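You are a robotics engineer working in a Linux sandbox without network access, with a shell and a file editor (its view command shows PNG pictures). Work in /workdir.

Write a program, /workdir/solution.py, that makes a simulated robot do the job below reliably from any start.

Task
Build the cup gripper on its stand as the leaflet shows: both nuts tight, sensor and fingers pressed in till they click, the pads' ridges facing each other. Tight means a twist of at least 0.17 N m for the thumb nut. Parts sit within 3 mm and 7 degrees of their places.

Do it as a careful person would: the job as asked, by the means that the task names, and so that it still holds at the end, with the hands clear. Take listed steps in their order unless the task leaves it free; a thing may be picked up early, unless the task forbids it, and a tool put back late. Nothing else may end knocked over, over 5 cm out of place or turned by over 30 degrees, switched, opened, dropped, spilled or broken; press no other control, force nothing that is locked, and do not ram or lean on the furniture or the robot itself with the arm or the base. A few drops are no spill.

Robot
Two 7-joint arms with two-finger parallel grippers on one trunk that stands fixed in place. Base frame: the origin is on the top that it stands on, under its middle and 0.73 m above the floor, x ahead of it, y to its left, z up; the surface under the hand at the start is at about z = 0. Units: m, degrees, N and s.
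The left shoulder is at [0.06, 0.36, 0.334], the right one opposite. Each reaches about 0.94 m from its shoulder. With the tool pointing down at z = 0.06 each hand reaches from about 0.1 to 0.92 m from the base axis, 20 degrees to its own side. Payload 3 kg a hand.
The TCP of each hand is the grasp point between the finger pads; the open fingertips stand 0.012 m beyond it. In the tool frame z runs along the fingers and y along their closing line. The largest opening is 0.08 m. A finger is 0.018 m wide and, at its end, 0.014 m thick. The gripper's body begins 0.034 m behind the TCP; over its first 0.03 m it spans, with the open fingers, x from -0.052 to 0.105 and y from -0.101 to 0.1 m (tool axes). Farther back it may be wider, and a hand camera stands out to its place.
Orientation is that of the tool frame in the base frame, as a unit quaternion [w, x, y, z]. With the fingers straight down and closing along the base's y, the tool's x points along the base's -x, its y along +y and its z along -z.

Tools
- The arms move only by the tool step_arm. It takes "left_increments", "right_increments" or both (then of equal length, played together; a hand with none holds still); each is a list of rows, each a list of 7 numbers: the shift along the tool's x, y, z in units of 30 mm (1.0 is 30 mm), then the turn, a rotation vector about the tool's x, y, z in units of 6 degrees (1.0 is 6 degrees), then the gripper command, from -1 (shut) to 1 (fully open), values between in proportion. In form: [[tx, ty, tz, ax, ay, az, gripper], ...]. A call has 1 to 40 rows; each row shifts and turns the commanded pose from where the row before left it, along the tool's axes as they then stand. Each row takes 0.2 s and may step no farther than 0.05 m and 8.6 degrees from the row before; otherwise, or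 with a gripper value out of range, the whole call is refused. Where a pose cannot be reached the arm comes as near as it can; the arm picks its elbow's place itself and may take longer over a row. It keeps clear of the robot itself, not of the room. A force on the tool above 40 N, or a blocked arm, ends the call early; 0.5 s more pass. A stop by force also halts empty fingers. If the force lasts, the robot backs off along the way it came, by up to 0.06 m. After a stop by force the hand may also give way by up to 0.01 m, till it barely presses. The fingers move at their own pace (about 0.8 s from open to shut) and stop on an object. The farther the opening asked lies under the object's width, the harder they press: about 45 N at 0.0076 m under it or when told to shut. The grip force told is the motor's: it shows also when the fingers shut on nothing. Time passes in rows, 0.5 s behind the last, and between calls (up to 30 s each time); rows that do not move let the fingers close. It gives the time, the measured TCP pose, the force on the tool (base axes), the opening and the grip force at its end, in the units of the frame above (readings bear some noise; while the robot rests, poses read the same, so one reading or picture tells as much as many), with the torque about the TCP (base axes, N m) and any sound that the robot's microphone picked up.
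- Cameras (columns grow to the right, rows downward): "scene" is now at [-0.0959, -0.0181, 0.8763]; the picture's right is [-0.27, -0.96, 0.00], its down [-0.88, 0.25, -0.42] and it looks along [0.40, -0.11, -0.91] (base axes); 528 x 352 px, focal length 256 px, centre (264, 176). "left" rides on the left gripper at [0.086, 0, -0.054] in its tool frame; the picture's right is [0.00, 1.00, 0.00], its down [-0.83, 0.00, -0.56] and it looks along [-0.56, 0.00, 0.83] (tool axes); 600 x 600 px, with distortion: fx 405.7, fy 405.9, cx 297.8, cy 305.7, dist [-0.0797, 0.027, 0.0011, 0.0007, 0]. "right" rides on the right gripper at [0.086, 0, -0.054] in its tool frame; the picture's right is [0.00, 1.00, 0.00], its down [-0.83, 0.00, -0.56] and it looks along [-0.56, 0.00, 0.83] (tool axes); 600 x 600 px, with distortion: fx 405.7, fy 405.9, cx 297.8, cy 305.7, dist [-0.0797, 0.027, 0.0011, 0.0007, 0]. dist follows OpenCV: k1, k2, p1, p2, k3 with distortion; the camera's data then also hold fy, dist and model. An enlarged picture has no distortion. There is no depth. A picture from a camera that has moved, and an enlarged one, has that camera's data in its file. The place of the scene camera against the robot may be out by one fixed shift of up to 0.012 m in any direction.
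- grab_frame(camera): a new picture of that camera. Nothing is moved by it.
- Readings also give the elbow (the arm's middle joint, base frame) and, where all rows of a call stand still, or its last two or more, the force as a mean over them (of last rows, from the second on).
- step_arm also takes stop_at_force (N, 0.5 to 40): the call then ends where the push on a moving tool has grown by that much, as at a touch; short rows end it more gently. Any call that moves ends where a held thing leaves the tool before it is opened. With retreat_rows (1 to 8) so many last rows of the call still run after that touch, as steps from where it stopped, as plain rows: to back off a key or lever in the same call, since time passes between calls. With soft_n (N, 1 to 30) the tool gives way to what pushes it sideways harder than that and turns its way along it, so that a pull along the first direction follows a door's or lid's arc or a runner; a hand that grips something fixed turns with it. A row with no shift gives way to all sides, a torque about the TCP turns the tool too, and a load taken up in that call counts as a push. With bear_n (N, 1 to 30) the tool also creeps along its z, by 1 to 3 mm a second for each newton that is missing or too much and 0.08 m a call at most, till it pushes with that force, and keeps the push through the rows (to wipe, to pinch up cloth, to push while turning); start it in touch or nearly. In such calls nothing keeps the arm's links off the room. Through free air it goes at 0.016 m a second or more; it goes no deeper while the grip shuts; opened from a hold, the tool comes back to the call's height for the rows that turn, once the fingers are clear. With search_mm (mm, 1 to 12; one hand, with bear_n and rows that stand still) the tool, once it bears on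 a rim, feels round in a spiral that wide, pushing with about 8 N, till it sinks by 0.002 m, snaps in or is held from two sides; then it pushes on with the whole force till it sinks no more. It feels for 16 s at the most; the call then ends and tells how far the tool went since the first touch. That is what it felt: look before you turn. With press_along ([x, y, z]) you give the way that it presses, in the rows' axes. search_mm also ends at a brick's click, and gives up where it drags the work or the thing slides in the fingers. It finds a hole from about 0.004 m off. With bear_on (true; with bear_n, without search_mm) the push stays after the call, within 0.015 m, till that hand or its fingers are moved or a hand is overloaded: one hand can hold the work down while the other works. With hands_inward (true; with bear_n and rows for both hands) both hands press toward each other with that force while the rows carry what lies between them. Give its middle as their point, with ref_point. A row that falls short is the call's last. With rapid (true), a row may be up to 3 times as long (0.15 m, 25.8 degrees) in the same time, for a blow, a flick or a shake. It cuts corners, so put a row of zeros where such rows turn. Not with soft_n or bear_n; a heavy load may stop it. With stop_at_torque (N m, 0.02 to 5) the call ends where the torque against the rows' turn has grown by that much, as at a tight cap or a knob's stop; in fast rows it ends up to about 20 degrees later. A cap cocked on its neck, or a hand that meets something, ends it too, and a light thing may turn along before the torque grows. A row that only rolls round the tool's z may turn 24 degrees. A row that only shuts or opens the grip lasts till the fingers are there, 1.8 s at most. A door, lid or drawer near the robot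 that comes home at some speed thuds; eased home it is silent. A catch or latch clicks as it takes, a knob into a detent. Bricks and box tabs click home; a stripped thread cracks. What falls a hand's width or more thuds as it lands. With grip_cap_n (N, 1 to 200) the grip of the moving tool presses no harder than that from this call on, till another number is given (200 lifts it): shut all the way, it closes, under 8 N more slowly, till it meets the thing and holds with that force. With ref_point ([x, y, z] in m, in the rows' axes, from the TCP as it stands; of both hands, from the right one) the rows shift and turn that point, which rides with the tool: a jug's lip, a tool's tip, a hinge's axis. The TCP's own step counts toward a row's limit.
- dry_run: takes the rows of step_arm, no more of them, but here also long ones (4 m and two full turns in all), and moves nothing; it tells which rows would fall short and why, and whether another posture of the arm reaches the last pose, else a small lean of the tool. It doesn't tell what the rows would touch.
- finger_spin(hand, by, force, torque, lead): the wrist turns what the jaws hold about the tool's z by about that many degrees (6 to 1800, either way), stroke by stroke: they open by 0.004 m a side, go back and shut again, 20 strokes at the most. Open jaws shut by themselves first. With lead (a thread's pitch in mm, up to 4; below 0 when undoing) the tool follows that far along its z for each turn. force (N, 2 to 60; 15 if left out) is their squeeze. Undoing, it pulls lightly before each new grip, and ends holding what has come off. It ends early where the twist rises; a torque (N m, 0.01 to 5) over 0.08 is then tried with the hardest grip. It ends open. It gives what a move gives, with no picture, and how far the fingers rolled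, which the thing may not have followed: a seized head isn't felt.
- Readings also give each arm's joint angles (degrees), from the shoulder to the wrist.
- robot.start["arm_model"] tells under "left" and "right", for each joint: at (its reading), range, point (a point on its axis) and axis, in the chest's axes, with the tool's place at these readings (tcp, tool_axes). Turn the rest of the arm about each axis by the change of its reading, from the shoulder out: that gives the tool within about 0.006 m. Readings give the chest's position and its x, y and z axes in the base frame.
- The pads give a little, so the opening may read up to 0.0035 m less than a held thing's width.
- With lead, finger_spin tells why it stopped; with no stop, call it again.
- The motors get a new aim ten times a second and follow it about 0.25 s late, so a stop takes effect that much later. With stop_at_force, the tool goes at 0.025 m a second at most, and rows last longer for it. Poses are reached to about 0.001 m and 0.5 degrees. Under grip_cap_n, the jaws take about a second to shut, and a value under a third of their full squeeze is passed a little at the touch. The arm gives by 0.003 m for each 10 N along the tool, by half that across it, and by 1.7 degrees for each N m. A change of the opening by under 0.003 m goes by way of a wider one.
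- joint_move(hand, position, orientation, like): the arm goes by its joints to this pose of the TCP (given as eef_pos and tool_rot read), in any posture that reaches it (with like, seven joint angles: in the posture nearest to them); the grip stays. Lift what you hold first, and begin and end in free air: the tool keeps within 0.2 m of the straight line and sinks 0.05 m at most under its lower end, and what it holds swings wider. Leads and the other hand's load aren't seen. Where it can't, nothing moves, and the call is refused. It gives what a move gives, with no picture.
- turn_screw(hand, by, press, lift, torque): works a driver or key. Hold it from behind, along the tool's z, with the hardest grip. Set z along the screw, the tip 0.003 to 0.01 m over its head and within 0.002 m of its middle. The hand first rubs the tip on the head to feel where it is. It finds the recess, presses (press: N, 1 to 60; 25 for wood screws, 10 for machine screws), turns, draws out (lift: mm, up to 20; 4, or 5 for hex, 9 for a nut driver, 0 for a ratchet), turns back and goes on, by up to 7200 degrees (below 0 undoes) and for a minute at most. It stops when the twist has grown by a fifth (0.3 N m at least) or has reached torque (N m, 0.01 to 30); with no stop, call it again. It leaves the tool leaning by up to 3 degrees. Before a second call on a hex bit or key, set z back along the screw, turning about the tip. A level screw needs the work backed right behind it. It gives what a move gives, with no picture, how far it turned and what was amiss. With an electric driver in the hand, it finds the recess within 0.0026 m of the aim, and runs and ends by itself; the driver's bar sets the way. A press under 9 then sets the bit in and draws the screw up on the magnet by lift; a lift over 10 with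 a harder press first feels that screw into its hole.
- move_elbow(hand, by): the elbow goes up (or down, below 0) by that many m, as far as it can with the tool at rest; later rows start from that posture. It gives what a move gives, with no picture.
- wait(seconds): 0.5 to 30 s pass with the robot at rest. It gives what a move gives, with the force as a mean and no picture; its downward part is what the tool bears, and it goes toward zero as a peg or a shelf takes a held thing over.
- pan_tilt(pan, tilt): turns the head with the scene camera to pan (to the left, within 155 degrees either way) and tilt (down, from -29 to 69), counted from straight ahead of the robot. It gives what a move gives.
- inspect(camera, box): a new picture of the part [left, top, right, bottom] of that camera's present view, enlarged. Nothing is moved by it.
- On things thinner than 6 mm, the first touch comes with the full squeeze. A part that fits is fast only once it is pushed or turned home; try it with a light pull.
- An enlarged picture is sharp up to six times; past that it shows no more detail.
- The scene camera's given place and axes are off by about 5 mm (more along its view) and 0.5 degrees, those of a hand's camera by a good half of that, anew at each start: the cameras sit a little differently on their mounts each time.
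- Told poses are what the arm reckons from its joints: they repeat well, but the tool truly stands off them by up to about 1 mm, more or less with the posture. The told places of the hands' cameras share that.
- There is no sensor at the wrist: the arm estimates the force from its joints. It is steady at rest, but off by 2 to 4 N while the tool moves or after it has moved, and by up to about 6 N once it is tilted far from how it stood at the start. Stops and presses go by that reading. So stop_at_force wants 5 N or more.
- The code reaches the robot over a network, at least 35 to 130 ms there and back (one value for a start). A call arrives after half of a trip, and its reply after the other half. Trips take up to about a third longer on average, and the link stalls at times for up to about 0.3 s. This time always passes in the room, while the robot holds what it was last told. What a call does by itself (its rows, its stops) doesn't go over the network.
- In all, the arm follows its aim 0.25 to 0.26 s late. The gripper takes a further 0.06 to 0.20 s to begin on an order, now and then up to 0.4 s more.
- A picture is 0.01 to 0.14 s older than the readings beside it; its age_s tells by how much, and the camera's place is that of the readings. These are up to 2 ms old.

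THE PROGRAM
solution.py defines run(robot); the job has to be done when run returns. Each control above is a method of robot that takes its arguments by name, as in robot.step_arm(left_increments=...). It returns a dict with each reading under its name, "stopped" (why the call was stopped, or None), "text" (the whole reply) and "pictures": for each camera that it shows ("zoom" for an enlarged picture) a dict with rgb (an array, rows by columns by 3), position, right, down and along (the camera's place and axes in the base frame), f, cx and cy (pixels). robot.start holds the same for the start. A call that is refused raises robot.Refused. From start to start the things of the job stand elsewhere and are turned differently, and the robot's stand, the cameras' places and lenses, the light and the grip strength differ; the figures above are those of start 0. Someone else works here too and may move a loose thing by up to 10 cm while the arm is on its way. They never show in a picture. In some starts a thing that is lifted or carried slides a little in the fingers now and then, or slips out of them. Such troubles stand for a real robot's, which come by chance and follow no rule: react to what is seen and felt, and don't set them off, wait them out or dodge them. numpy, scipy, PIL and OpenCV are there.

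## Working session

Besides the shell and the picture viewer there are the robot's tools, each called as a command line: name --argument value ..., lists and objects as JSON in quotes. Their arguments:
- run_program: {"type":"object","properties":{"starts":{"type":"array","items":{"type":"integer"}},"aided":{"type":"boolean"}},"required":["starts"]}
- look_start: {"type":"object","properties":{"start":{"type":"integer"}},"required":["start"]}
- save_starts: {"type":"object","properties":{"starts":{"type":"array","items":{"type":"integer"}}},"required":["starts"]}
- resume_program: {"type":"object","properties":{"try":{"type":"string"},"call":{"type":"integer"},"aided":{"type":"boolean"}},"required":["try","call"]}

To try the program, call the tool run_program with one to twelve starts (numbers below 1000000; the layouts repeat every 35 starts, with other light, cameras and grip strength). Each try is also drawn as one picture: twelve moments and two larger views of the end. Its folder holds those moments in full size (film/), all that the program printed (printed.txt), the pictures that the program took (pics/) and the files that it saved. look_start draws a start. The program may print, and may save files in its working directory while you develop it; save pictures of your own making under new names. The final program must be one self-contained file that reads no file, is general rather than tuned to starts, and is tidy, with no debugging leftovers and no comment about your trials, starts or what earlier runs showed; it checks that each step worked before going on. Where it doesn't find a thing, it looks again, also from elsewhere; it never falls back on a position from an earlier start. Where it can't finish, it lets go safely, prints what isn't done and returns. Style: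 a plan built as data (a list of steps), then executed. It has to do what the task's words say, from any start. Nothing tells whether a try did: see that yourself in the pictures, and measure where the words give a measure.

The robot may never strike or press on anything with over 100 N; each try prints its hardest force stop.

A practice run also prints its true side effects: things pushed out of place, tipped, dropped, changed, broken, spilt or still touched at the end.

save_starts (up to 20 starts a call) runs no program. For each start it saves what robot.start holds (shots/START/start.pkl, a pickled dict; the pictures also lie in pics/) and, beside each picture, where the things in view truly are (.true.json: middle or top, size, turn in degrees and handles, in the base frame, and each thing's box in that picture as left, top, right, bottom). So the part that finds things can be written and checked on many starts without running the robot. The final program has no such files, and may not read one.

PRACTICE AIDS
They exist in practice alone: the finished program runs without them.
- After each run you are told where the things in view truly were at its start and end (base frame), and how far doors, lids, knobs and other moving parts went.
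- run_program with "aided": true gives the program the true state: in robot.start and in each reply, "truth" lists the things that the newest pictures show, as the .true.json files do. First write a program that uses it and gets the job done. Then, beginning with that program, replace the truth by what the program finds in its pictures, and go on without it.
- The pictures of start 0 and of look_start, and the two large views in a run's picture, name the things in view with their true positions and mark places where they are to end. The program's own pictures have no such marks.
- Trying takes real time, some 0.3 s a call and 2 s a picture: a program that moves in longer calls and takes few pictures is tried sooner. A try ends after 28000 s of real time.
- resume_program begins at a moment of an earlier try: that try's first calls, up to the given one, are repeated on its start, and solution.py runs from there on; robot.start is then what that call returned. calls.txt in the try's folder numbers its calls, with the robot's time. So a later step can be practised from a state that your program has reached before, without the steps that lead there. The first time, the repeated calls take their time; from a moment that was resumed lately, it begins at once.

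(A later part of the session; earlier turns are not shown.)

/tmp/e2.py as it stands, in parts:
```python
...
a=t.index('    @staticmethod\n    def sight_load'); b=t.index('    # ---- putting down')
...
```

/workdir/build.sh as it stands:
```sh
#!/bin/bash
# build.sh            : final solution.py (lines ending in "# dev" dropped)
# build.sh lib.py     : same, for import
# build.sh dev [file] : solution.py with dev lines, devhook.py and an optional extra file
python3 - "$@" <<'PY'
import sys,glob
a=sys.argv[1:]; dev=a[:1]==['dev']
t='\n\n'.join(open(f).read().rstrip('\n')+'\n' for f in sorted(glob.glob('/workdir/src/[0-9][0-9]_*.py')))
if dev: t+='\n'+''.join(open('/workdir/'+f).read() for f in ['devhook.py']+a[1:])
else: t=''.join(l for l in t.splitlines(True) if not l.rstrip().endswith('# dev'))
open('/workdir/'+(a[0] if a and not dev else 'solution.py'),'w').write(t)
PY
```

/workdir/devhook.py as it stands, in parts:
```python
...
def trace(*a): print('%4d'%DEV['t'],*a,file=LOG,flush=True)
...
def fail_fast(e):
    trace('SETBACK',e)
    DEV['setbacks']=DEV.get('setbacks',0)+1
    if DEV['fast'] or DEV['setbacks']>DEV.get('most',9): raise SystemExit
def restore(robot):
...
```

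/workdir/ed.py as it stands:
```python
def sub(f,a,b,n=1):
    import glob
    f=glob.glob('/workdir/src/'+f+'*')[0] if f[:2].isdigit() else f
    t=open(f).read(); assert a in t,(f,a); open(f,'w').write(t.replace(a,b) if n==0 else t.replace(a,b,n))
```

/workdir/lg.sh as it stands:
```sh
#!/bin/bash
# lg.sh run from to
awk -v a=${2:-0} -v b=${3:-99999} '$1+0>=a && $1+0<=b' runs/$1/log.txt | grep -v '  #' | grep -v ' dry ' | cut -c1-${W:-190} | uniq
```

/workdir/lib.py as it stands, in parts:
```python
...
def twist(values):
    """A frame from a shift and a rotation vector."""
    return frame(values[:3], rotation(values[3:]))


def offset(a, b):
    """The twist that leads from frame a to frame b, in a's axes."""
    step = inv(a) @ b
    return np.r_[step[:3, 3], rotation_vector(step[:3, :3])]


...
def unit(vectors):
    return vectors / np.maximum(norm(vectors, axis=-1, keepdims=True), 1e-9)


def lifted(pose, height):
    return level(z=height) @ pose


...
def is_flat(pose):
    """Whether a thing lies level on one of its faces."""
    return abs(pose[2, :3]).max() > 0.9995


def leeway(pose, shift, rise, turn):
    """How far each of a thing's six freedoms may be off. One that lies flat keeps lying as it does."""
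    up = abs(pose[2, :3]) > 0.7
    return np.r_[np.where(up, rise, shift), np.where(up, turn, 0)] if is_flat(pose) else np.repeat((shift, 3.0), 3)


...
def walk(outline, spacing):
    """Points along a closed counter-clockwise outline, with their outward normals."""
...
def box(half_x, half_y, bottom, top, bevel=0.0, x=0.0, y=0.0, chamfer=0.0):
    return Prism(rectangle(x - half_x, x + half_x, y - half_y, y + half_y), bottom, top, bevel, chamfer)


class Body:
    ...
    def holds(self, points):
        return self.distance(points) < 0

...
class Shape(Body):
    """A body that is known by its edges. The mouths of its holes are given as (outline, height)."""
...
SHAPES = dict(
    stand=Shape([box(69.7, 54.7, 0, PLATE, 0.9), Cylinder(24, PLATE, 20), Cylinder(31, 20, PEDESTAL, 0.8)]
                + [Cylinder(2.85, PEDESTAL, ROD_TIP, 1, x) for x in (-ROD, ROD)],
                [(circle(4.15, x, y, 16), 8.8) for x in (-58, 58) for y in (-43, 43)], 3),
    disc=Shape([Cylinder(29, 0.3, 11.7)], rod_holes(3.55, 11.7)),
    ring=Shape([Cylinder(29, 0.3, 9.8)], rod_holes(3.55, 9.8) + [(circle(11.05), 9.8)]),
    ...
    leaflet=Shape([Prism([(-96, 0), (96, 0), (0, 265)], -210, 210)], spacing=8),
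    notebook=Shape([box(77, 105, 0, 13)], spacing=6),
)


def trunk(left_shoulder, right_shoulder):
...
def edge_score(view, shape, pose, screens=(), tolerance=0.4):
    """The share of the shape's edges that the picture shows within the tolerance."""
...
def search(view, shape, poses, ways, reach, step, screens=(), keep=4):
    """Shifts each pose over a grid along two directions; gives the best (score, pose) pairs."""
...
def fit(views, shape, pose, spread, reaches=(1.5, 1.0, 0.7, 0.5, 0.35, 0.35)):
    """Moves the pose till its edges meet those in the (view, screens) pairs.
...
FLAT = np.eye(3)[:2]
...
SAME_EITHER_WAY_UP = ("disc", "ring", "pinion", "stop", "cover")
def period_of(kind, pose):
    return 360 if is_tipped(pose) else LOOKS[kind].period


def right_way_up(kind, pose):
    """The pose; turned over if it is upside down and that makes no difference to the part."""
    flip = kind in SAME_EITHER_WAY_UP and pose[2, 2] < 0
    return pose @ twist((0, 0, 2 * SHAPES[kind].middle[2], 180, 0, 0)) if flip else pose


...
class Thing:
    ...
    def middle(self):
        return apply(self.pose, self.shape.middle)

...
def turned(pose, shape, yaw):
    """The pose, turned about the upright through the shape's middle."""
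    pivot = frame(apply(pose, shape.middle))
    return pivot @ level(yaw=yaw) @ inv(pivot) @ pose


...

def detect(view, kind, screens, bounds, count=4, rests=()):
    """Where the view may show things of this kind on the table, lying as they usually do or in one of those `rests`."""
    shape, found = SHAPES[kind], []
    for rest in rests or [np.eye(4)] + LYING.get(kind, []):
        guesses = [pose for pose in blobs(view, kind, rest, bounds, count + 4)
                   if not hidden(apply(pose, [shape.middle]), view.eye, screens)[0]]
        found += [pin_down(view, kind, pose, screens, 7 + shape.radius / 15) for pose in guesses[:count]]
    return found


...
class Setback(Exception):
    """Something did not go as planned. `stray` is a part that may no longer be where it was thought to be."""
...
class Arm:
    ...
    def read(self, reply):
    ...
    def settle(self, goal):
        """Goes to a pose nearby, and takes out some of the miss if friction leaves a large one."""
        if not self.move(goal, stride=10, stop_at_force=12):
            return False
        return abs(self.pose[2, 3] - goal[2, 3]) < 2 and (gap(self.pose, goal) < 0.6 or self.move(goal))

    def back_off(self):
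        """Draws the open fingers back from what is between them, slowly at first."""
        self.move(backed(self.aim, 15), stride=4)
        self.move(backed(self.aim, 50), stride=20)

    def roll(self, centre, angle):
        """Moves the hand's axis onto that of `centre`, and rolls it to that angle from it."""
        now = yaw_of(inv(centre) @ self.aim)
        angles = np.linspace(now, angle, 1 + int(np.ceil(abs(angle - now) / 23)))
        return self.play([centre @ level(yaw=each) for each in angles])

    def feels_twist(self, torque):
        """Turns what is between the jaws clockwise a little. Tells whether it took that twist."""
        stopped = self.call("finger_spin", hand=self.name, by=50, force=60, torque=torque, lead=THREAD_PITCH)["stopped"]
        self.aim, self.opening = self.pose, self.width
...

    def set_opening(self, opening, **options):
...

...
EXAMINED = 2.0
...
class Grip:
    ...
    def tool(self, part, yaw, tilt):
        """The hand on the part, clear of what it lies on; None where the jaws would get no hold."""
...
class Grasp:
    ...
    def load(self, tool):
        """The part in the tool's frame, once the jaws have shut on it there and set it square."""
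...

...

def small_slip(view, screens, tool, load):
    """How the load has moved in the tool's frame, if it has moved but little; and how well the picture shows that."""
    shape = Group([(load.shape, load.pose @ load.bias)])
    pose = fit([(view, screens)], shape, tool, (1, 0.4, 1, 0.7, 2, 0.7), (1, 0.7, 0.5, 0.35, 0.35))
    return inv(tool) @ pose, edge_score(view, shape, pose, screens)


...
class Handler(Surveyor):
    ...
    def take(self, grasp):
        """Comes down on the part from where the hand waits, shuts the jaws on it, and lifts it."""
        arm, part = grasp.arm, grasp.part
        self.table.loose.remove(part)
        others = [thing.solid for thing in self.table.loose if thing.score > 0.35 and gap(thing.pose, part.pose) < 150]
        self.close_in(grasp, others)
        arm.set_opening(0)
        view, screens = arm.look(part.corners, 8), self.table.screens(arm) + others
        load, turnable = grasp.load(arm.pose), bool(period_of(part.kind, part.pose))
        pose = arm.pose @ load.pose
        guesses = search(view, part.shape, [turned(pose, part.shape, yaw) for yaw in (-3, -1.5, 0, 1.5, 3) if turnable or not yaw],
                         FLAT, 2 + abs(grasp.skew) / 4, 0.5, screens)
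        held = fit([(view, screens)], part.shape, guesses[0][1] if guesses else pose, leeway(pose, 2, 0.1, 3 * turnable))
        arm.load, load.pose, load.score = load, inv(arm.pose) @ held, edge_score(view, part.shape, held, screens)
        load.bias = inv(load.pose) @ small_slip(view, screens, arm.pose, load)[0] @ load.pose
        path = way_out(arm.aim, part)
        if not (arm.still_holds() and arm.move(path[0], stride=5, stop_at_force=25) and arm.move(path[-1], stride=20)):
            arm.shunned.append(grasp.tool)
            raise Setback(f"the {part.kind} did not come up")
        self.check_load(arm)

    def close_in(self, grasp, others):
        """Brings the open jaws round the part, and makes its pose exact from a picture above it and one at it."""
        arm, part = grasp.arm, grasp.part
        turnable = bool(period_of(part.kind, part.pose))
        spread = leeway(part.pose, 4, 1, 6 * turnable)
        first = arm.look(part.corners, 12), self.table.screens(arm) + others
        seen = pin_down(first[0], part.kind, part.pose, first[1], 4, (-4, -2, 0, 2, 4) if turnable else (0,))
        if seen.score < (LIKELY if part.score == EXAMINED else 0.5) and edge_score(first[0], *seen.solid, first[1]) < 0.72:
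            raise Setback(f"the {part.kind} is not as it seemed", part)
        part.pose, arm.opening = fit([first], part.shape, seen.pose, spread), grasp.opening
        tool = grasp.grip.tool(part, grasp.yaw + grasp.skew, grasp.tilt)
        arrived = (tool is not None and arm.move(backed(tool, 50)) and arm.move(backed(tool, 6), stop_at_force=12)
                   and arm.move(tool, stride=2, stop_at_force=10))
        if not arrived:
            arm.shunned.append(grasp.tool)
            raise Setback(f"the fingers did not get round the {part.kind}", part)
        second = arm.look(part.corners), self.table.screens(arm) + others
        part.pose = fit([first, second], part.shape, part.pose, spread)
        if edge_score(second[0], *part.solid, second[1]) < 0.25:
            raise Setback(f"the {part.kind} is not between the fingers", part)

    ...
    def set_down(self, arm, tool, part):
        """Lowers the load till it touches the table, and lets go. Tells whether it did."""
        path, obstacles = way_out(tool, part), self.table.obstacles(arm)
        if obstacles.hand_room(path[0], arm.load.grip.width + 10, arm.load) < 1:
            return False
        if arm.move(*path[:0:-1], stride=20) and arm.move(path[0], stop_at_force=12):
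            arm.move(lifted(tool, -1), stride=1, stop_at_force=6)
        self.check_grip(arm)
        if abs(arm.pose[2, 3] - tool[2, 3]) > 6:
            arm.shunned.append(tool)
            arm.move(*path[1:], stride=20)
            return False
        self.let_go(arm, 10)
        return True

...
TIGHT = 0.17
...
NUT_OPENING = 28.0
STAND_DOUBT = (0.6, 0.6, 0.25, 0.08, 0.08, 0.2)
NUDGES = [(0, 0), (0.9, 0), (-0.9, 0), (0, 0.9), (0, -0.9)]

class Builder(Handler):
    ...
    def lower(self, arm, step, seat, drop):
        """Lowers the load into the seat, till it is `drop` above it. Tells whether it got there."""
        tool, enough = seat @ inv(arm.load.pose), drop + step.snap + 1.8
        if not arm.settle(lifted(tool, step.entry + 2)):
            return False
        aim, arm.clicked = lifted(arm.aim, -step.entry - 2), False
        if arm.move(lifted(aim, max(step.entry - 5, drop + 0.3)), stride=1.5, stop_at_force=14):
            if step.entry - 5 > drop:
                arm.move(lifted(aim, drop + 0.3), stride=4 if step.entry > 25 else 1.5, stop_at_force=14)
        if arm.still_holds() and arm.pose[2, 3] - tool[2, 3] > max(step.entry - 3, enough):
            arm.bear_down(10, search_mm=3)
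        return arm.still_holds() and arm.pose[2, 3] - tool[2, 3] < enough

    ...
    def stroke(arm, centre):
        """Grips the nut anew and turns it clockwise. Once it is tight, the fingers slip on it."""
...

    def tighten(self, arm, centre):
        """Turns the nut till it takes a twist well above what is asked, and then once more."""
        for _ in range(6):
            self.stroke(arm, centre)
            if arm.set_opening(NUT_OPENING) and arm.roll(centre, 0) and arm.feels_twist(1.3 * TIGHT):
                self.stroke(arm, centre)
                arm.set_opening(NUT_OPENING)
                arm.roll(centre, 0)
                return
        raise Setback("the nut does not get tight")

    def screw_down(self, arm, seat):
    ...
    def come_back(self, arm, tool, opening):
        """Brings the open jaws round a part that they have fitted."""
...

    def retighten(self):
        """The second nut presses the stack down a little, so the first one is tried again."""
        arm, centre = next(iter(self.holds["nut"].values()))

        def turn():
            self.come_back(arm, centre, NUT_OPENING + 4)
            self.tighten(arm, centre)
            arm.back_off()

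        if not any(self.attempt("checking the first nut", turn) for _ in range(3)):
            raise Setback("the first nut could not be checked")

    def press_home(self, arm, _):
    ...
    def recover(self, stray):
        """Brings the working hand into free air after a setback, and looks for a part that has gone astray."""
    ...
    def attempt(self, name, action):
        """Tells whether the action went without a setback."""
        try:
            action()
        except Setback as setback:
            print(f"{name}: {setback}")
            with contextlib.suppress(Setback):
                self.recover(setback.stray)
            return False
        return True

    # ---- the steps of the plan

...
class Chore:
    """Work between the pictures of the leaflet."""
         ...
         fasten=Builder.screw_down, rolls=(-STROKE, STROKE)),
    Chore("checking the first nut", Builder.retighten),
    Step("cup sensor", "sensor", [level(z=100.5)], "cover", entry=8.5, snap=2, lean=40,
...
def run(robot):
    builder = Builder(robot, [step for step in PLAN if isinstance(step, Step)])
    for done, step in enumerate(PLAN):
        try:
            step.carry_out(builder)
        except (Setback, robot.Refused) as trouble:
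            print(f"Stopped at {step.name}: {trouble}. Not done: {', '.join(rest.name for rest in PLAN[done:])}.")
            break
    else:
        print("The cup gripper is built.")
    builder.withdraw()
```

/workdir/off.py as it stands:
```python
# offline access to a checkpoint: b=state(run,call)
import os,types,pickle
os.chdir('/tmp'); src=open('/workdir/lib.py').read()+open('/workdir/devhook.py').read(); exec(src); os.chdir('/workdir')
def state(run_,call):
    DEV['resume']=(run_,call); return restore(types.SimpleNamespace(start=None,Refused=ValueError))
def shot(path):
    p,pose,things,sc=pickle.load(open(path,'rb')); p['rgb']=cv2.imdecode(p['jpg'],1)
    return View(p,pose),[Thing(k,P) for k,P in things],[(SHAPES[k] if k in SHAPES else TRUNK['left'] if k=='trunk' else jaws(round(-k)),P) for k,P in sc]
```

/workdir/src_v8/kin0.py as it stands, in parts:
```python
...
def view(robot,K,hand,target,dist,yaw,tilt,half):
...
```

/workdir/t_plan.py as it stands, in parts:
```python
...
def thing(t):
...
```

```bash
cd /workdir; cp -r src src_v9; cat ed.py; python3 - <<'E'
from ed import *
sub('35','''def right_way_up(kind, pose):
    """The pose; turned over if it is upside down and that makes no difference to the part."""
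    flip = kind in SAME_EITHER_WAY_UP and pose[2, 2] < 0
    return pose @ twist((0, 0, 2 * SHAPES[kind].middle[2], 180, 0, 0)) if flip else pose
''','''def turned_over(kind, pose):
    return pose @ twist((0, 0, 2 * SHAPES[kind].middle[2], 180, 0, 0))


def right_way_up(kind, pose):
    """The pose; turned over if it is upside down and that makes no difference to the part."""
    return turned_over(kind, pose) if kind in SAME_EITHER_WAY_UP and pose[2, 2] < 0 else pose
''')
sub('35','''def detect(view, kind, screens, bounds, count=4, rests=()):''','''def is_reversed(view, thing, screens):
    """Whether a pad shows the mouth of its hole at the end that was taken for its top. Nothing else tells its ends apart."""
    over = turned_over(thing.kind, thing.pose)
    in_sight = unit(over[:3, 3] - view.eye) @ over[:3, 2] > 0.4
    return thing.kind == "pad" and in_sight and edge_score(view, PAD_MOUTH, over, screens, 1) > 0.8


def detect(view, kind, screens, bounds, count=4, rests=()):''')
sub('20','''    notebook=Shape([box(77, 105, 0, 13)], spacing=6),
)
''','''    notebook=Shape([box(77, 105, 0, 13)], spacing=6),
)
PAD_MOUTH = Shape([box(4.7, 11.7, -0.1, 0)], spacing=1.5)
''')
sub('72','''        part.pose, arm.opening = fit([first], part.shape, seen.pose, spread), grasp.opening
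''','''        part.pose, arm.opening = fit([first], part.shape, seen.pose, spread), grasp.opening
        if is_reversed(first[0], part, first[1]):
            self.table.loose.append(Thing(part.kind, turned_over(part.kind, part.pose), EXAMINED))
            raise Setback(f"the {part.kind} lies the other way round")
''')
sub('72','''        load, turnable = grasp.load(arm.pose), bool(period_of(part.kind, part.pose))
        pose = arm.pose @ load.pose
        guesses = search(view, part.shape, [turned(pose, part.shape, yaw) for yaw in (-3, -1.5, 0, 1.5, 3) if turnable or not yaw],
                         FLAT, 2 + abs(grasp.skew) / 4, 0.5, screens)
        held = fit([(view, screens)], part.shape, guesses[0][1] if guesses else pose, leeway(pose, 2, 0.1, 3 * turnable))
''','''        load = grasp.load(arm.pose)
        pose = arm.pose @ load.pose  # dev
        held = gripped(view, screens, part, arm.pose @ load.pose, 2 + abs(grasp.skew) / 4)
''')
sub('72','''def small_slip(view, screens, tool, load):''','''def gripped(view, screens, part, square, reach):
    """The part's pose once the jaws have shut. They set it `square`, but one that lay aslant may stay partly so."""
    shape, turnable, flat = part.shape, bool(period_of(part.kind, part.pose)), is_flat(part.pose)
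    starts = [turned(square, shape, yaw) for yaw in (-3, -1.5, 0, 1.5, 3) if turnable or not yaw]
    starts += [square @ twist(share * offset(square, part.pose)) for share in (0.25, 0.5, 0.75, 1) if not flat]
    guesses = [pose for _, pose in search(view, shape, starts, FLAT, reach, 0.5, screens, 1 if flat else len(starts))]
    return max((fit([(view, screens)], shape, guess, leeway(square, 2, 0.1, 3 * turnable)) for guess in guesses),
               key=lambda pose: edge_score(view, shape, pose, screens), default=square)


def small_slip(view, screens, tool, load):''')
sub('72','''        if abs(arm.pose[2, 3] - tool[2, 3]) > 6:''','''        if abs(arm.pose[2, 3] - tool[2, 3]) > 12:''')
sub('75','''        if not arm.settle(lifted(tool, step.entry + 2)):
            return False
        aim, arm.clicked = lifted(arm.aim, -step.entry - 2), False
''','''        arm.clicked = False
        if not arm.settle(lifted(tool, step.entry + 2)):
            return arm.clicked
        aim = lifted(arm.aim, -step.entry - 2)
''')
E
./build.sh lib.py; export OMP_NUM_THREADS=1; cat > /tmp/t_v.py <<'E'
import sys; sys.path.insert(0,'/workdir')
from off import *
import glob,time
for f in sorted(glob.glob('/workdir/runs/03*/o*first_pad.pkl')+glob.glob('/workdir/runs/029*/o*first_pad.pkl')):
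    v,T,sc=shot(f); print(f[14:-14],is_reversed(v,T[0],sc),round(edge_score(v,PAD_MOUTH,turned_over('pad',T[0].pose),sc,1),2),end='; ')
print()
for f in sorted(glob.glob('/workdir/runs/03*/o*_held_*.pkl')):
    n=int(f.split('/o')[-1][:3]); g=f.replace('o%03d_held'%n,'o%03d_second'%(n-1))
    v,T,sc=shot(f); P=shot(g)[1][0]
    if is_flat(P.pose): continue
    t=time.time(); h=gripped(v,sc,P,T[0].pose,2)
    print(f[14:],round(edge_score(v,P.shape,T[0].pose,sc),2),round(edge_score(v,P.shape,h,sc),2),offset(T[0].pose,h),offset(P.pose,h),round(time.time()-t,1))
E
python3 /tmp/t_v.py 2>&1 | sed 's/np.float64//g' | tail -60
```

```text
def sub(f,a,b,n=1):
    import glob
    f=glob.glob('/workdir/src/'+f+'*')[0] if f[:2].isdigit() else f
    t=open(f).read(); assert a in t,(f,a); open(f,'w').write(t.replace(a,b) if n==0 else t.replace(a,b,n))
029_start52/o251 False 0.44; 029_start52/o260 False 0.25; 029_start55/o209 False 0.28; 029_start55/o218 False 0.48; 029_start55/o225 False 0.32; 029_start57/o372 False 0.39; 029_start57/o381 False 0.5; 029_start57/o388 False 0.39; 029_start68/o201 False 0.32; 029_start68/o210 False 0.33; 031_start111/o210 False 0.39; 031_start111/o220 False 0.27; 031_start111/o228 False 0.4; 031_start119/o211 False 0.42; 031_start119/o221 False 0.34; 031_start119/o229 False 0.41; 033_start204/o306 False 0.35; 033_start204/o317 False 0.36; 033_start204/o325 False 0.33; 033_start204/o335 False 0.96; 033_start204/o343 True 0.9; 033_start204/o351 True 0.92; 033_start204/o379 True 0.95; 033_start204/o407 True 0.95; 033_start204/o435 True 0.94; 033_start204/o463 True 0.94; 033_start204/o491 True 0.94; 033_start204/o519 True 0.94; 033_start218/o276 False 0.21; 033_start218/o284 False 0.27; 033_start218/o295 False 0.34; 033_start218/o305 False 0.36; 
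033_start201/o144_held_rail.pkl 0.55 0.59 [ 0.   -1.36 -0.01 -0.12  0.    1.06] [-0.18  0.78 -0.16  0.16  0.06 -0.25] 0.2
033_start201/o228_held_pinion.pkl 0.78 0.82 [ 0.14  0.83  1.07  0.59  0.81 -1.2 ] [ -4.34  -1.38  -1.7    2.56  13.91 -15.37] 0.3
033_start201/o272_held_slide.pkl 0.88 0.88 [ 0.01  0.   -0.    0.01 -0.03  0.03] [ 2.03 -1.28 -0.31  0.12 -4.49 14.44] 0.3
033_start201/o284_held_slide.pkl 0.85 0.89 [-1.13  0.19 -0.1   0.45 -0.54 -0.42] [-1.56 -0.29 -0.04  0.17 -0.54 -0.32] 0.2
033_start201/o294_held_slide.pkl 0.8 0.81 [ 0.03  0.12 -0.17  1.43 -0.41 -0.07] [-3.41  1.41  0.72  3.06  7.38 -0.38] 0.2
033_start204/o199_held_nut.pkl 0.91 0.92 [ 0.02 -0.02  0.02 -0.06 -0.11 -6.  ] [-0.12 -0.19 -0.67 -0.18  0.13 -0.04] 0.3
033_start204/o225_held_sensor.pkl 0.54 0.61 [ 0.44 -0.28 -1.56  0.23 -0.95  0.15] [-0.35 -0.59  0.36  0.18  0.18  0.52] 0.3
033_start204/o273_held_finger.pkl 0.91 0.9 [-0.   -0.04 -0.03  0.01  0.01 -0.03] [ 0.27 -0.54  0.12 -0.59  0.02 -0.12] 0.2
033_start204/o282_held_finger.pkl 0.88 0.88 [-0.01 -0.01  0.04 -0.02  0.04  0.05] [-0.13  0.32  0.2   0.28 -0.05 -0.2 ] 0.2
033_start204/o290_held_finger.pkl 0.93 0.93 [-0.24  0.01 -0.03  0.02  0.19 -0.12] [ 0.09  0.11 -0.31  0.22  0.19 -0.05] 0.2
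033_start204/o337_held_pad.pkl 0.62 0.8 [-1.21  1.38  0.28  1.98  3.2  -1.23] [ 0.19 -1.7  -2.28 -6.25 -3.43 -2.75] 0.2
033_start213/o054_held_disc.pkl 0.51 0.8 [ -0.71   1.05  -1.48   3.61  11.11 -10.19] [ 1.09 -1.14 -0.71 -2.42  1.01 -0.78] 0.2
033_start213/o176_held_rail.pkl 0.66 0.85 [ 0.01  2.    0.12 14.75 -0.03  0.12] [ 0.2  -0.51  0.15  0.    0.    0.1 ] 0.3
033_start218/o223_held_finger.pkl 0.97 0.97 [-0.02  0.07  0.02  0.08 -0.01 -0.  ] [-0.14 -0.26  0.8  -0.13 -0.03 -0.17] 0.2
033_start218/o232_held_finger.pkl 0.7 0.74 [ 2.43 -2.65  0.61 -4.32 -3.88  0.17] [ 0.06  0.89  0.91  0.43  0.   -0.  ] 0.3
033_start218/o252_held_finger.pkl 0.91 0.91 [-0.05 -0.04 -0.04 -0.08 -0.04 -0.18] [-0.    0.24 -0.2   0.56  0.15  0.4 ] 0.2
033_start218/o260_held_finger.pkl 0.93 0.94 [ 0.02 -0.07  0.18 -0.08  0.05  0.06] [ 0.22 -0.47  0.09 -0.03 -0.05 -0.36] 0.2
```

```bash
cd /workdir; python3 - <<'E'
from ed import *
sub('75','''        """Turns the nut till it takes a twist well above what is asked, and then once more."""
        for _ in range(6):
            self.stroke(arm, centre)
            if arm.set_opening(NUT_OPENING) and arm.roll(centre, 0) and arm.feels_twist(1.3 * TIGHT):
                self.stroke(arm, centre)
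                arm.set_opening(NUT_OPENING)
                arm.roll(centre, 0)
                return
        raise Setback("the nut does not get tight")
''','''        """Turns the nut till it takes a twist well above what is asked, and then once more. Tells whether it was slack."""
        for tried in range(6):
            self.stroke(arm, centre)
            if arm.set_opening(NUT_OPENING) and arm.roll(centre, 0) and arm.feels_twist(1.3 * TIGHT):
                self.stroke(arm, centre)
                arm.set_opening(NUT_OPENING)
                arm.roll(centre, 0)
                return tried > 0
        raise Setback("the nut does not get tight")
''')
sub('75','''        """The second nut presses the stack down a little, so the first one is tried again."""
        arm, centre = next(iter(self.holds["nut"].values()))

        def turn():
            self.come_back(arm, centre, NUT_OPENING + 4)
            self.tighten(arm, centre)
            arm.back_off()

        if not any(self.attempt("checking the first nut", turn) for _ in range(3)):
            raise Setback("the first nut could not be checked")
''','''        """A nut that is turned down eases the other one, so they are tried by turns till one was not slack."""
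        nuts = list(self.holds["nut"].values())

        def turn():
            arm, centre = nuts[0]
            self.come_back(arm, centre, NUT_OPENING + 4)
            nuts[:] = nuts[::-1] if self.tighten(arm, centre) else []
            arm.back_off()

        for _ in range(6):
            if self.attempt("checking the nuts", turn) and not nuts:
                return
        raise Setback("the nuts do not both stay tight")
''')
sub('80','Chore("checking the first nut"','Chore("checking the nuts"')
E
grep -n "nuts" src/75*
```

```text
168:        nuts = list(self.holds["nut"].values())
171:            arm, centre = nuts[0]
173:            nuts[:] = nuts[::-1] if self.tighten(arm, centre) else []
177:            if self.attempt("checking the nuts", turn) and not nuts:
179:        raise Setback("the nuts do not both stay tight")
```

```bash
cd /workdir; python3 - <<'E'
from ed import *
sub('75','''            if self.attempt("checking the nuts", turn) and not nuts:
                return
''','''            self.attempt("checking the nuts", turn)
            if not nuts:
                return
''')
sub('75','''        """Tells whether the action went without a setback."""
        try:
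            action()
        except Setback as setback:
            print(f"{name}: {setback}")
            fail_fast(setback)  # dev
            with contextlib.suppress(Setback):
                self.recover(setback.stray)
            return False
        return True
''','''        """Does the action; after a setback, or a picture that could not be made sense of, gets ready for a new try."""
        try:
            action()
        except TROUBLES as trouble:
            print(f"{name}: {trouble}")
            fail_fast(trouble)  # dev
            with contextlib.suppress(*TROUBLES):
                self.recover(getattr(trouble, "stray", None))
''')
sub('75','''NUDGES = [''','''TROUBLES = Setback, ValueError, cv2.error
NUDGES = [''')
sub('80','''except (Setback, robot.Refused) as trouble:''','''except (*TROUBLES, robot.Refused) as trouble:
            fail_fast(trouble)  # dev''')
sub('devhook.py',"    trace('SETBACK',e)\n","    trace('SETBACK',e)\n    if isinstance(e,Exception) and not isinstance(e,Setback): trace('CRASH',traceback.format_exc())\n")
E
grep -n "self.attempt" src/*.py; ./build.sh lib.py; ./lg.sh 033_start201 1295 1800 | head -90
```

```text
src/75_builder.py:178:            self.attempt("checking the nuts", turn)
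src/75_builder.py:228:            self.attempt("setting the slides", lambda: self.shift_pad(side, -run))
src/75_builder.py:311:                self.attempt(step.name, lambda: self.advance(step))
src/75_builder.py:313:                self.attempt(step.name, lambda: self.search_table([step.kind], searches.pop(0)))
src/75_builder.py:340:            self.attempt("making room", lambda: self.put_down(self.hand_with(choose)))
src/75_builder.py:346:                self.attempt("letting go", lambda: self.put_down(self.active))
src/75_builder.py:348:            self.attempt("withdrawing", self.park)
1297   load [ 0.12  0.04 -0.06  0.12 -0.02  0.03] 0.82
1297   fitting [-50.   0.  88.   0.] 0.0 25
1302 FORCED DROP beside slide [255.73 -16.17 139.93]
1303    EXTRA step_arm {'heard': 'thud'}
1306 SETBACK the slide slipped out
1327   located slide(242,-27,69|0.60) [ 0.01 -0.28  0.96  4.78] 3 [255.67 -16.35   0.   255.67 -16.35 135.  ] 5
1327 == checkpoint slide call 973
1327 grasp left slide(197,-67,97|0.60) [197 -67 22 yaw 7 tilt 0] 0 38.0 65
1343   close 0.84 [ 0.04 -0.09 -0.24 -0.   -0.   -0.06] 0.84
1346   took shut [-0.15  0.1  -0.   -0.    0.    0.02] w 23.4 bias [-0.04 -0.11  0.1  -0.48  0.19  0.05] 0.88
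1349   load [ 0.02 -0.01 -0.01  0.04 -0.02  0.01] 0.87
1349   load [ 0.04 -0.01 -0.03  0.06 -0.04  0.02] 0.86
1349   put slide(370,182,126|0.60) [-0.  0.  1.  0.] [370 182 23 yaw 36 tilt 0]
1355   load [-0.04 -0.02  0.08 -0.03  0.12  0.1 ] 0.85
1361    stop left stopped in row 8 (left hand): the force on the tool changed by as much as was asked; the commanded pose now li [-0.42 -0.09 -1.12 -0.25  0.04 -0.03]
1365 == checkpoint slide call 1002
1365 grasp left slide(370,182,126|0.60) [370 182 24 yaw -53 tilt 0] 0 52.0 85
1377   close 0.76 [-0.19  0.13 -0.37 -0.    0.   -0.03] 0.83
1380   took shut [ 0.02 -0.01  0.01 -0.   -0.    0.43] w 38.2 bias [ 0.   -0.02  0.03 -0.06  0.04  0.01] 0.83
1384   load [ 0.    0.01  0.03 -0.07 -0.01 -0.02] 0.82
1384   fitting [-50.   0.  88.   0.] 0.0 0
1388   load [ 0.04 -0.02 -0.03 -0.12 -0.15  0.03] 0.82
1391   load [ 0.06  0.04 -0.03 -0.07 -0.24  0.03] 0.77
1391   sight rail [310.07   0.13   0.13  90.2 ] off seat [-0.05  0.14 -0.16] 0.65
1392    miss [0.27 0.49 0.71]
1394   entered [0.07 0.39 6.41] [-0.7  0.3  0.4]
1395   lowered [ 0.37 -0.11 -0.09] [-1.2  1.6 -0.2]
1396 == checkpoint lowered call 1032
1401   seat [ 0.19 -0.15  0.19 -0.04  0.27 -0.14] 0.71 stand [310.1   -0.08  -0.09  90.19]
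1401 == checkpoint slide call 1037
1401 grasp left slide(242,-27,69|2.00) [236 -25 28 yaw -5 tilt -12] 15 34.6697137936022 146
1417   close 0.69 [ 0.09 -0.08 -0.22  0.01  0.03 -0.06] 0.87
1419   took shut [-0.09 -1.63 -0.42  0.13 -0.01  0.72] w 23.4 bias [ 0.01  0.01  0.01 -0.   -0.01  0.02] 0.89
1423   load [-0.02  0.   -0.01  0.12 -0.1   0.28] 0.91
1423   load [-0.03  0.    0.    0.1  -0.08  0.28] 0.91
1423   put slide(377,190,145|0.60) [0. 0. 1. 0.] [377 189 25 yaw 54 tilt 4]
1425 FORCED DROP way slide [319.14 121.73 136.08]
1429 SETBACK the left hand was stopped on its way
1460   located slide(394,56,-118|0.28) [-0.15  0.01 -0.99 23.24] 3 [318.93 121.85   0.   318.93 121.85 135.  ] 6
1484   located slide(394,56,-118|0.73) [-0.17  0.01 -0.99 22.84] 3 [385.1   37.28   0.   431.64  61.17 135.  ] 7
1484 == checkpoint slide call 1097
1484 grasp left slide(394,56,-118|2.00) [400 68 26 yaw -118 tilt -12] 0 52.40000000000015 100
1505   close 0.64 [ 0.03 -0.01  0.02  0.01 -0.03  0.01] 0.86
1508   took shut [-0.43  0.2   0.06 -0.45  0.    0.15] w 38.0 bias [ 0.02 -0.01 -0.14  0.17  0.18  0.17] 0.86
1511   load [-0.45  0.03  0.27  0.03 -0.27  0.16] 0.76
1511   load [-0.06  0.01  0.05 -0.06 -0.21  0.05] 0.65
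1511   put slide(351,210,-178|0.60) [-0.17  0.   -0.99 23.74] [365 210 27 yaw -178 tilt -11]
1518   load [ 0.04  0.04 -0.05 -0.01  1.27 -0.  ] 0.66
1518   load far [-3.63  0.01  1.84 -0.03  9.72 -0.01] 0.8
1518   put slide(407,224,151|0.60) [-0.18  0.   -0.98 23.77] [422 216 28 yaw 151 tilt -20]
1523   load [-0.11  0.04  0.16  0.02 -0.08 -0.02] 0.91
1533 == checkpoint slide call 1131
1533 grasp left slide(407,224,151|0.60) [412 225 28 yaw 61 tilt 56] 0 38.0 145
1552   close 0.8 [-0.04  0.35 -0.67  0.05 -0.05  0.04] 0.66
1554   took shut [ 0.6   1.3   0.48  1.65 -1.45 -0.21] w 23.6 bias [-0.    0.04  0.05  0.81 -0.12 -0.03] 0.79
1558   load [-0.13  0.02  0.06 -0.02  0.32  0.01] 0.77
1558   load [-0.13  0.02  0.05 -0.01  0.36  0.02] 0.76
1558   put slide(445,247,-150|0.60) [-0.   1.   0.  19.2] [448 243 22 yaw 121 tilt -29]
1573   load [-0.47  0.02  0.    0.09  1.57  0.13] 0.84
1583 == checkpoint slide call 1163
1583 grasp left slide(445,247,-150|0.60) [434 266 21 yaw 119 tilt 45] 0 38.0 128
1611   close 0.84 [-0.02  0.02  0.21 -0.    0.19 -0.  ] 0.87
1613   took shut [-0.22  0.    0.03 -0.   -0.02  0.  ] w 23.6 bias [-0.06 -0.03  0.08 -0.3   0.13  0.07] 0.92
1616   load [-0.04  0.03 -0.01  0.03 -0.17 -0.05] 0.95
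1616   load [-0.02  0.03 -0.02  0.04 -0.16 -0.04] 0.95
1616   put slide(438,258,-148|0.60) [-0.  0.  1.  0.] [438 258 26 yaw 121 tilt -28]
1637   load [ 0.16  0.03  0.3   0.17 -0.5   0.18] 0.35
1637   load far [0.7  0.04 2.18 0.12 2.3  0.15] 0.79
1637   put slide(439,257,-148|0.60) [-0. -0.  1.  0.] [438 258 28 yaw 121 tilt -31]
1641   load [ 0.04 -0.   -0.01  0.02 -0.09  0.08] 0.83
1651 == checkpoint slide call 1201
1651 grasp left slide(439,257,-148|0.60) [439 257 24 yaw -148 tilt 0] 0 52.0 67
1663   close 0.78 [ 0.34 -0.15 -0.62 -0.   -0.    0.01] 0.84
1666   took shut [ 0.11 -0.2   0.02 -0.   -0.   -0.14] w 38.2 bias [-0.17 -0.02  0.16 -0.27 -0.08  0.05] 0.84
1670   load [ 0.1   0.03 -0.05  0.05  0.02 -0.04] 0.81
1670   fitting [ 50.   0.  88. 180.] 0.0 10
1673   load [ 0.13 -0.01 -0.08  0.03 -0.08 -0.09] 0.79
1677   load [-0.01  0.02 -0.07  0.   -0.03 -0.1 ] 0.8
1677   sight rail [310.34  -0.34   0.07  90.23] off seat [-0.07  0.15 -0.09] 0.45
1678    miss [-0.27 -0.11  0.18]
1680   entered [0.53 0.09 6.28] [-1.2  0.9 -1. ]
1681   lowered [-0.57 -0.11 -0.32] [-0.7  0.9 -0.6]
1682 == checkpoint lowered call 1231
1687   seat [ 0.06 -0.29  0.3   0.14 -0.16  0.09] 0.74 stand [310.31   0.11  -0.16  90.24]
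1687 == checkpoint stop call 1236
1687 grasp left stop(529,314,117|0.62) [530 312 24 yaw -62 tilt 0] 0 34.0 55
1699   close 0.96 [-0.14  0.07 -0.27  0.   -0.    0.06] 0.98
1701   took shut [-0.32  0.1   0.01  0.    0.01 -1.15] w 19.6 bias [ 0.69  0.02  0.33 -0.05 -0.58  0.05] 0.98
1704   load [-0.14  0.01  0.1  -0.02 -0.01 -0.06] 0.99
1704   fitting [-72.   0.  88.   0.] 0.0 0
```

```bash
cd /workdir; ./build.sh /tmp/clean.py 2>/dev/null; ./build.sh lib.py; ls runs | tr '\n' ' '; cat > t_tidy.py <<'E'
import ast,sys,collections,re
src=open('/workdir/lib.py').read(); t=ast.parse(src)
loads=collections.Counter(n.id for n in ast.walk(t) if isinstance(n,ast.Name) and isinstance(n.ctx,ast.Load))
attrs=collections.Counter(n.attr for n in ast.walk(t) if isinstance(n,ast.Attribute) and isinstance(n.ctx,ast.Load))
import builtins
top=set()
for n in t.body:
    names=[]
    if isinstance(n,(ast.FunctionDef,ast.ClassDef)): names=[n.name]
    elif isinstance(n,ast.Assign): names=[x.id for tt in n.targets for x in ast.walk(tt) if isinstance(x,ast.Name)]
    elif isinstance(n,(ast.Import,ast.ImportFrom)): names=[a.asname or a.name for a in n.names]
    for x in names:
        if x in top: print('redefined',x)
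        top.add(x)
        if not loads[x]: print('unused top',x)
    if isinstance(n,ast.ClassDef):
        for m in n.body:
            if isinstance(m,ast.FunctionDef) and not attrs[m.name] and not m.name.startswith('__'): print('unused method',n.name,m.name)
            if isinstance(m,ast.AnnAssign) and not attrs[m.target.id]: print('unused field',n.name,m.target.id)
for n in ast.walk(t):
    if isinstance(n,ast.Attribute) and isinstance(n.ctx,ast.Store) and not attrs[n.attr]: print('unused attr',n.attr,n.lineno)
def fns(node):
    for n in node.body:
        if isinstance(n,ast.FunctionDef): yield n
        elif isinstance(n,ast.ClassDef): yield from fns(n)
for f in fns(t):
    st={x.id for x in ast.walk(f) if isinstance(x,ast.Name) and isinstance(x.ctx,ast.Store)}|{a.arg for g in ast.walk(f) if isinstance(g,ast.arguments) for a in g.args+g.kwonlyargs+[z for z in (g.vararg,g.kwarg) if z]}|{g.name for g in ast.walk(f) if isinstance(g,(ast.FunctionDef,ast.ExceptHandler)) and g is not f and g.name}
    ld={x.id for x in ast.walk(f) if isinstance(x,ast.Name) and isinstance(x.ctx,ast.Load)}
    for x in st-ld-{'_','self'}: print('unused local',f.name,x)
    for x in ld-st-top-set(dir(builtins)): print('undefined',f.name,x)
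    for x in st&top: print('shadows',f.name,x)
L=src.split('\n'); print(len(L),'lines; >120:',sum(len(l)>120 for l in L),'max',max(map(len,L)))
if len(sys.argv)>1:
    for i,l in enumerate(L):
        if len(l)>120: print(i+1,len(l),l)
E
python3 t_tidy.py 1
```

```text
003_start0 004_start0 005_start0 006_start0 006_start20 007_start0 008_start0 008_start1 008_start10 008_start11 008_start2 008_start3 008_start4 008_start5 008_start6 008_start7 008_start8 008_start9 009_start12 009_start13 009_start14 009_start15 009_start16 009_start17 009_start18 009_start19 009_start20 009_start21 009_start22 009_start23 010_start24 010_start25 010_start26 010_start27 010_start28 010_start29 010_start30 010_start31 010_start32 010_start33 010_start34 011_start0 011_start35 011_start70 012_start0 013_start0 014_start0 015_start0 016_start0 017_start0 018_start0 019_start0 020_start0 021_start0 022_start0 023_start0 024_start0 025_start0 026_start12 026_start17 026_start2 026_start22 026_start26 026_start33 026_start5 026_start9 027_start5 028_start22 029_start52 029_start55 029_start57 029_start68 030_start52 031_start106 031_start111 031_start119 031_start123 032_start123 033_start201 033_start204 033_start213 033_start218 unused attr stray 945
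unused attr torque 1081
unused local limbs eye
unused local limbs spacing
shadows nearest_edges weight
shadows edge_score weight
shadows search pair
shadows edge_equations weight
shadows fit_along run
shadows footprint near
shadows solve near
shadows is_seated run
shadows best_fitting turns
shadows leg pair
shadows set_slides run
2563 lines; >120: 36 max 133
193 124         super().__init__(circle(radius, x, 0, 48 if radius > 20 else 32 if radius > 6 else 16), bottom, top, bevel, chamfer)
268 125             rows.append(np.c_[at_height(points, z), np.cross(up, at_height(normals, 0)), out * (1 + 4 * sunk)[:, None], out])
650 133     near, far = (cv2.dilate(inner, cv2.getStructuringElement(cv2.MORPH_ELLIPSE, (size, size))) for size in (3, 9 if cell < 3 else 7))
707 131     for _, guess in search(view, shape, [turned(pose, shape, yaw) for yaw in yaws], FLAT, reach, 1.4, screens, 1 + (period > 180)):
735 123     away = cv2.distanceTransform(1 - silhouette(view, shape, pose), cv2.DIST_L2, 3) / view.scale(apply(pose, shape.middle))
751 125     """Whether a pad shows the mouth of its hole at the end that was taken for its top. Nothing else tells its ends apart."""
819 121     """Two masks: what looks like that kind though no known thing explains it, and where it may be hidden or mimicked."""
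835 122     for area, foot, head in zip(stats[1:, cv2.CC_STAT_AREA], *(view.on_level(centres[1:], z) for z in (0, HIGHEST_REST))):
922 132     guesses = guesses + [thing.pose for view, screens in views for thing in detect(view, kind, screens, bounds, 1, all_rests(kind))]
1081 122         self.force, self.torque = np.array(reply[self.name + "_contact_force"]), np.array(reply[self.name + "_ft_torque"])
1116 124         self.call("step_arm", **self.rows([self.aim] * 8), bear_n=force, press_along=(-self.aim[2, :3]).tolist(), **options)
1261 123         """The room round the hand and the thing in it; below zero too where the hand would touch the table or the wall."""
1292 125     return np.mean([any(cv2.pointPolygonTest(outline, point, True) > -1 for outline in outlines) for point in points]) > 0.25
1375 121         return arm.screens() + [thing.solid for thing in self.assembly + [self.leaflet]] + [(TRUNK[arm.name], np.eye(4))]
1385 126         found = without_rivals(view, [thing for thing in found if thing.score > LIKELY and within(thing.middle, self.bounds)])
1396 123         for thing in sorted(found + known, key=lambda thing: weight(thing) * (1.4 if thing in found else 1), reverse=True):
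1446 126         bite = [pad + (0, 0, rise - reach + depth) + way * self.width * closing for depth in (5, 10) for way in (-0.45, 0.45)]
1469 123     """A part in the jaws, with its pose in the tool's frame. `bias` is what a fit of it is off by when it has not slid."""
1498 121         """Whether the arm gets there and away again. If so, settles the opening and adds what is awkward to the cost."""
1535 125     for grip, tilt, skew in itertools.product(spare_grips(part) if tier.spare else GRIPS[part.kind], tier.tilts, tier.skews):
1559 122         worst = max(worst, np.sum(np.maximum(20 - spare, 0)) + max(50 - joints[3], 0) + abs(joints[2]) / 2 + crowding / 2)
1612 125         rest = right_way_up(load.kind, aligning(rest[:3, :3] @ (rest[2, :3] * (abs(rest[2, :3]) > 0.045)), (0, 0, 1)) @ rest)
1661 123         return room(pose) >= min(PLENTY - 2, *(least + norm(pose[:3, 3] - end[:3, 3]) / 20 if gap(pose, end) > 5 else least
1664 129     for (up, first), (over, last) in sorted(itertools.product(ups, overs), key=lambda pair: pair[0][0][2, 3] + pair[1][0][2, 3]):
1666 122         if all(clear(pose) for pose in path[len(path) // 2::3] + path) and forearm_passes(chain, joints, path, obstacles):
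1862 122             return np.concatenate([weights @ offset(stand, camera @ change @ seen) for camera, seen, weights in sightings]
1888 123         self.search_table([kind for kind in table.steps if len(table.of_kind(kind)) < table.expected[kind]], MORE_LOOKOUTS)
1925 125     best = max(poses, key=lambda pose: len(view.outline(shape, pose, screens)[0]) ** 0.5 * (score(pose) - 0.3), default=tool)
1983 122         return self.best_grasp(parts, lambda grasp, _: 0 if setting(grasp.load(grasp.tool)) else np.inf, tiers, but, more)
1991 128                                           if not wanted.works(self.table.obstacles(wanted.arm, {part} | neighbours - {thing}))])
2042 123         if seen.score < (LIKELY if part.score == EXAMINED else 0.5) and edge_score(first[0], *seen.solid, first[1]) < 0.72:
2090 123             if space[i] < 15 - part.shape.radius / 3 or any(gap(level(*PLACES[i]), pose) < apart for pose, apart in taken):
2097 124                         and all(obstacles.hand_room(pose, arm.load.grip.width + 14) > 5 for pose in [place @ tool] + path)):
2209 121         view = arm.look(np.vstack([apply(table.stand @ seat, load.shape.corners), load.seen_from(arm.pose).corners]), 12)
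2281 123         """Turns the nut till it takes a twist well above what is asked, and then once more. Tells whether it was slack."""
2420 129             return self.useful_grasp(parts) or self.any_grasp(parts) or next(filter(None, map(self.clearing_grasp, parts)), None)
```

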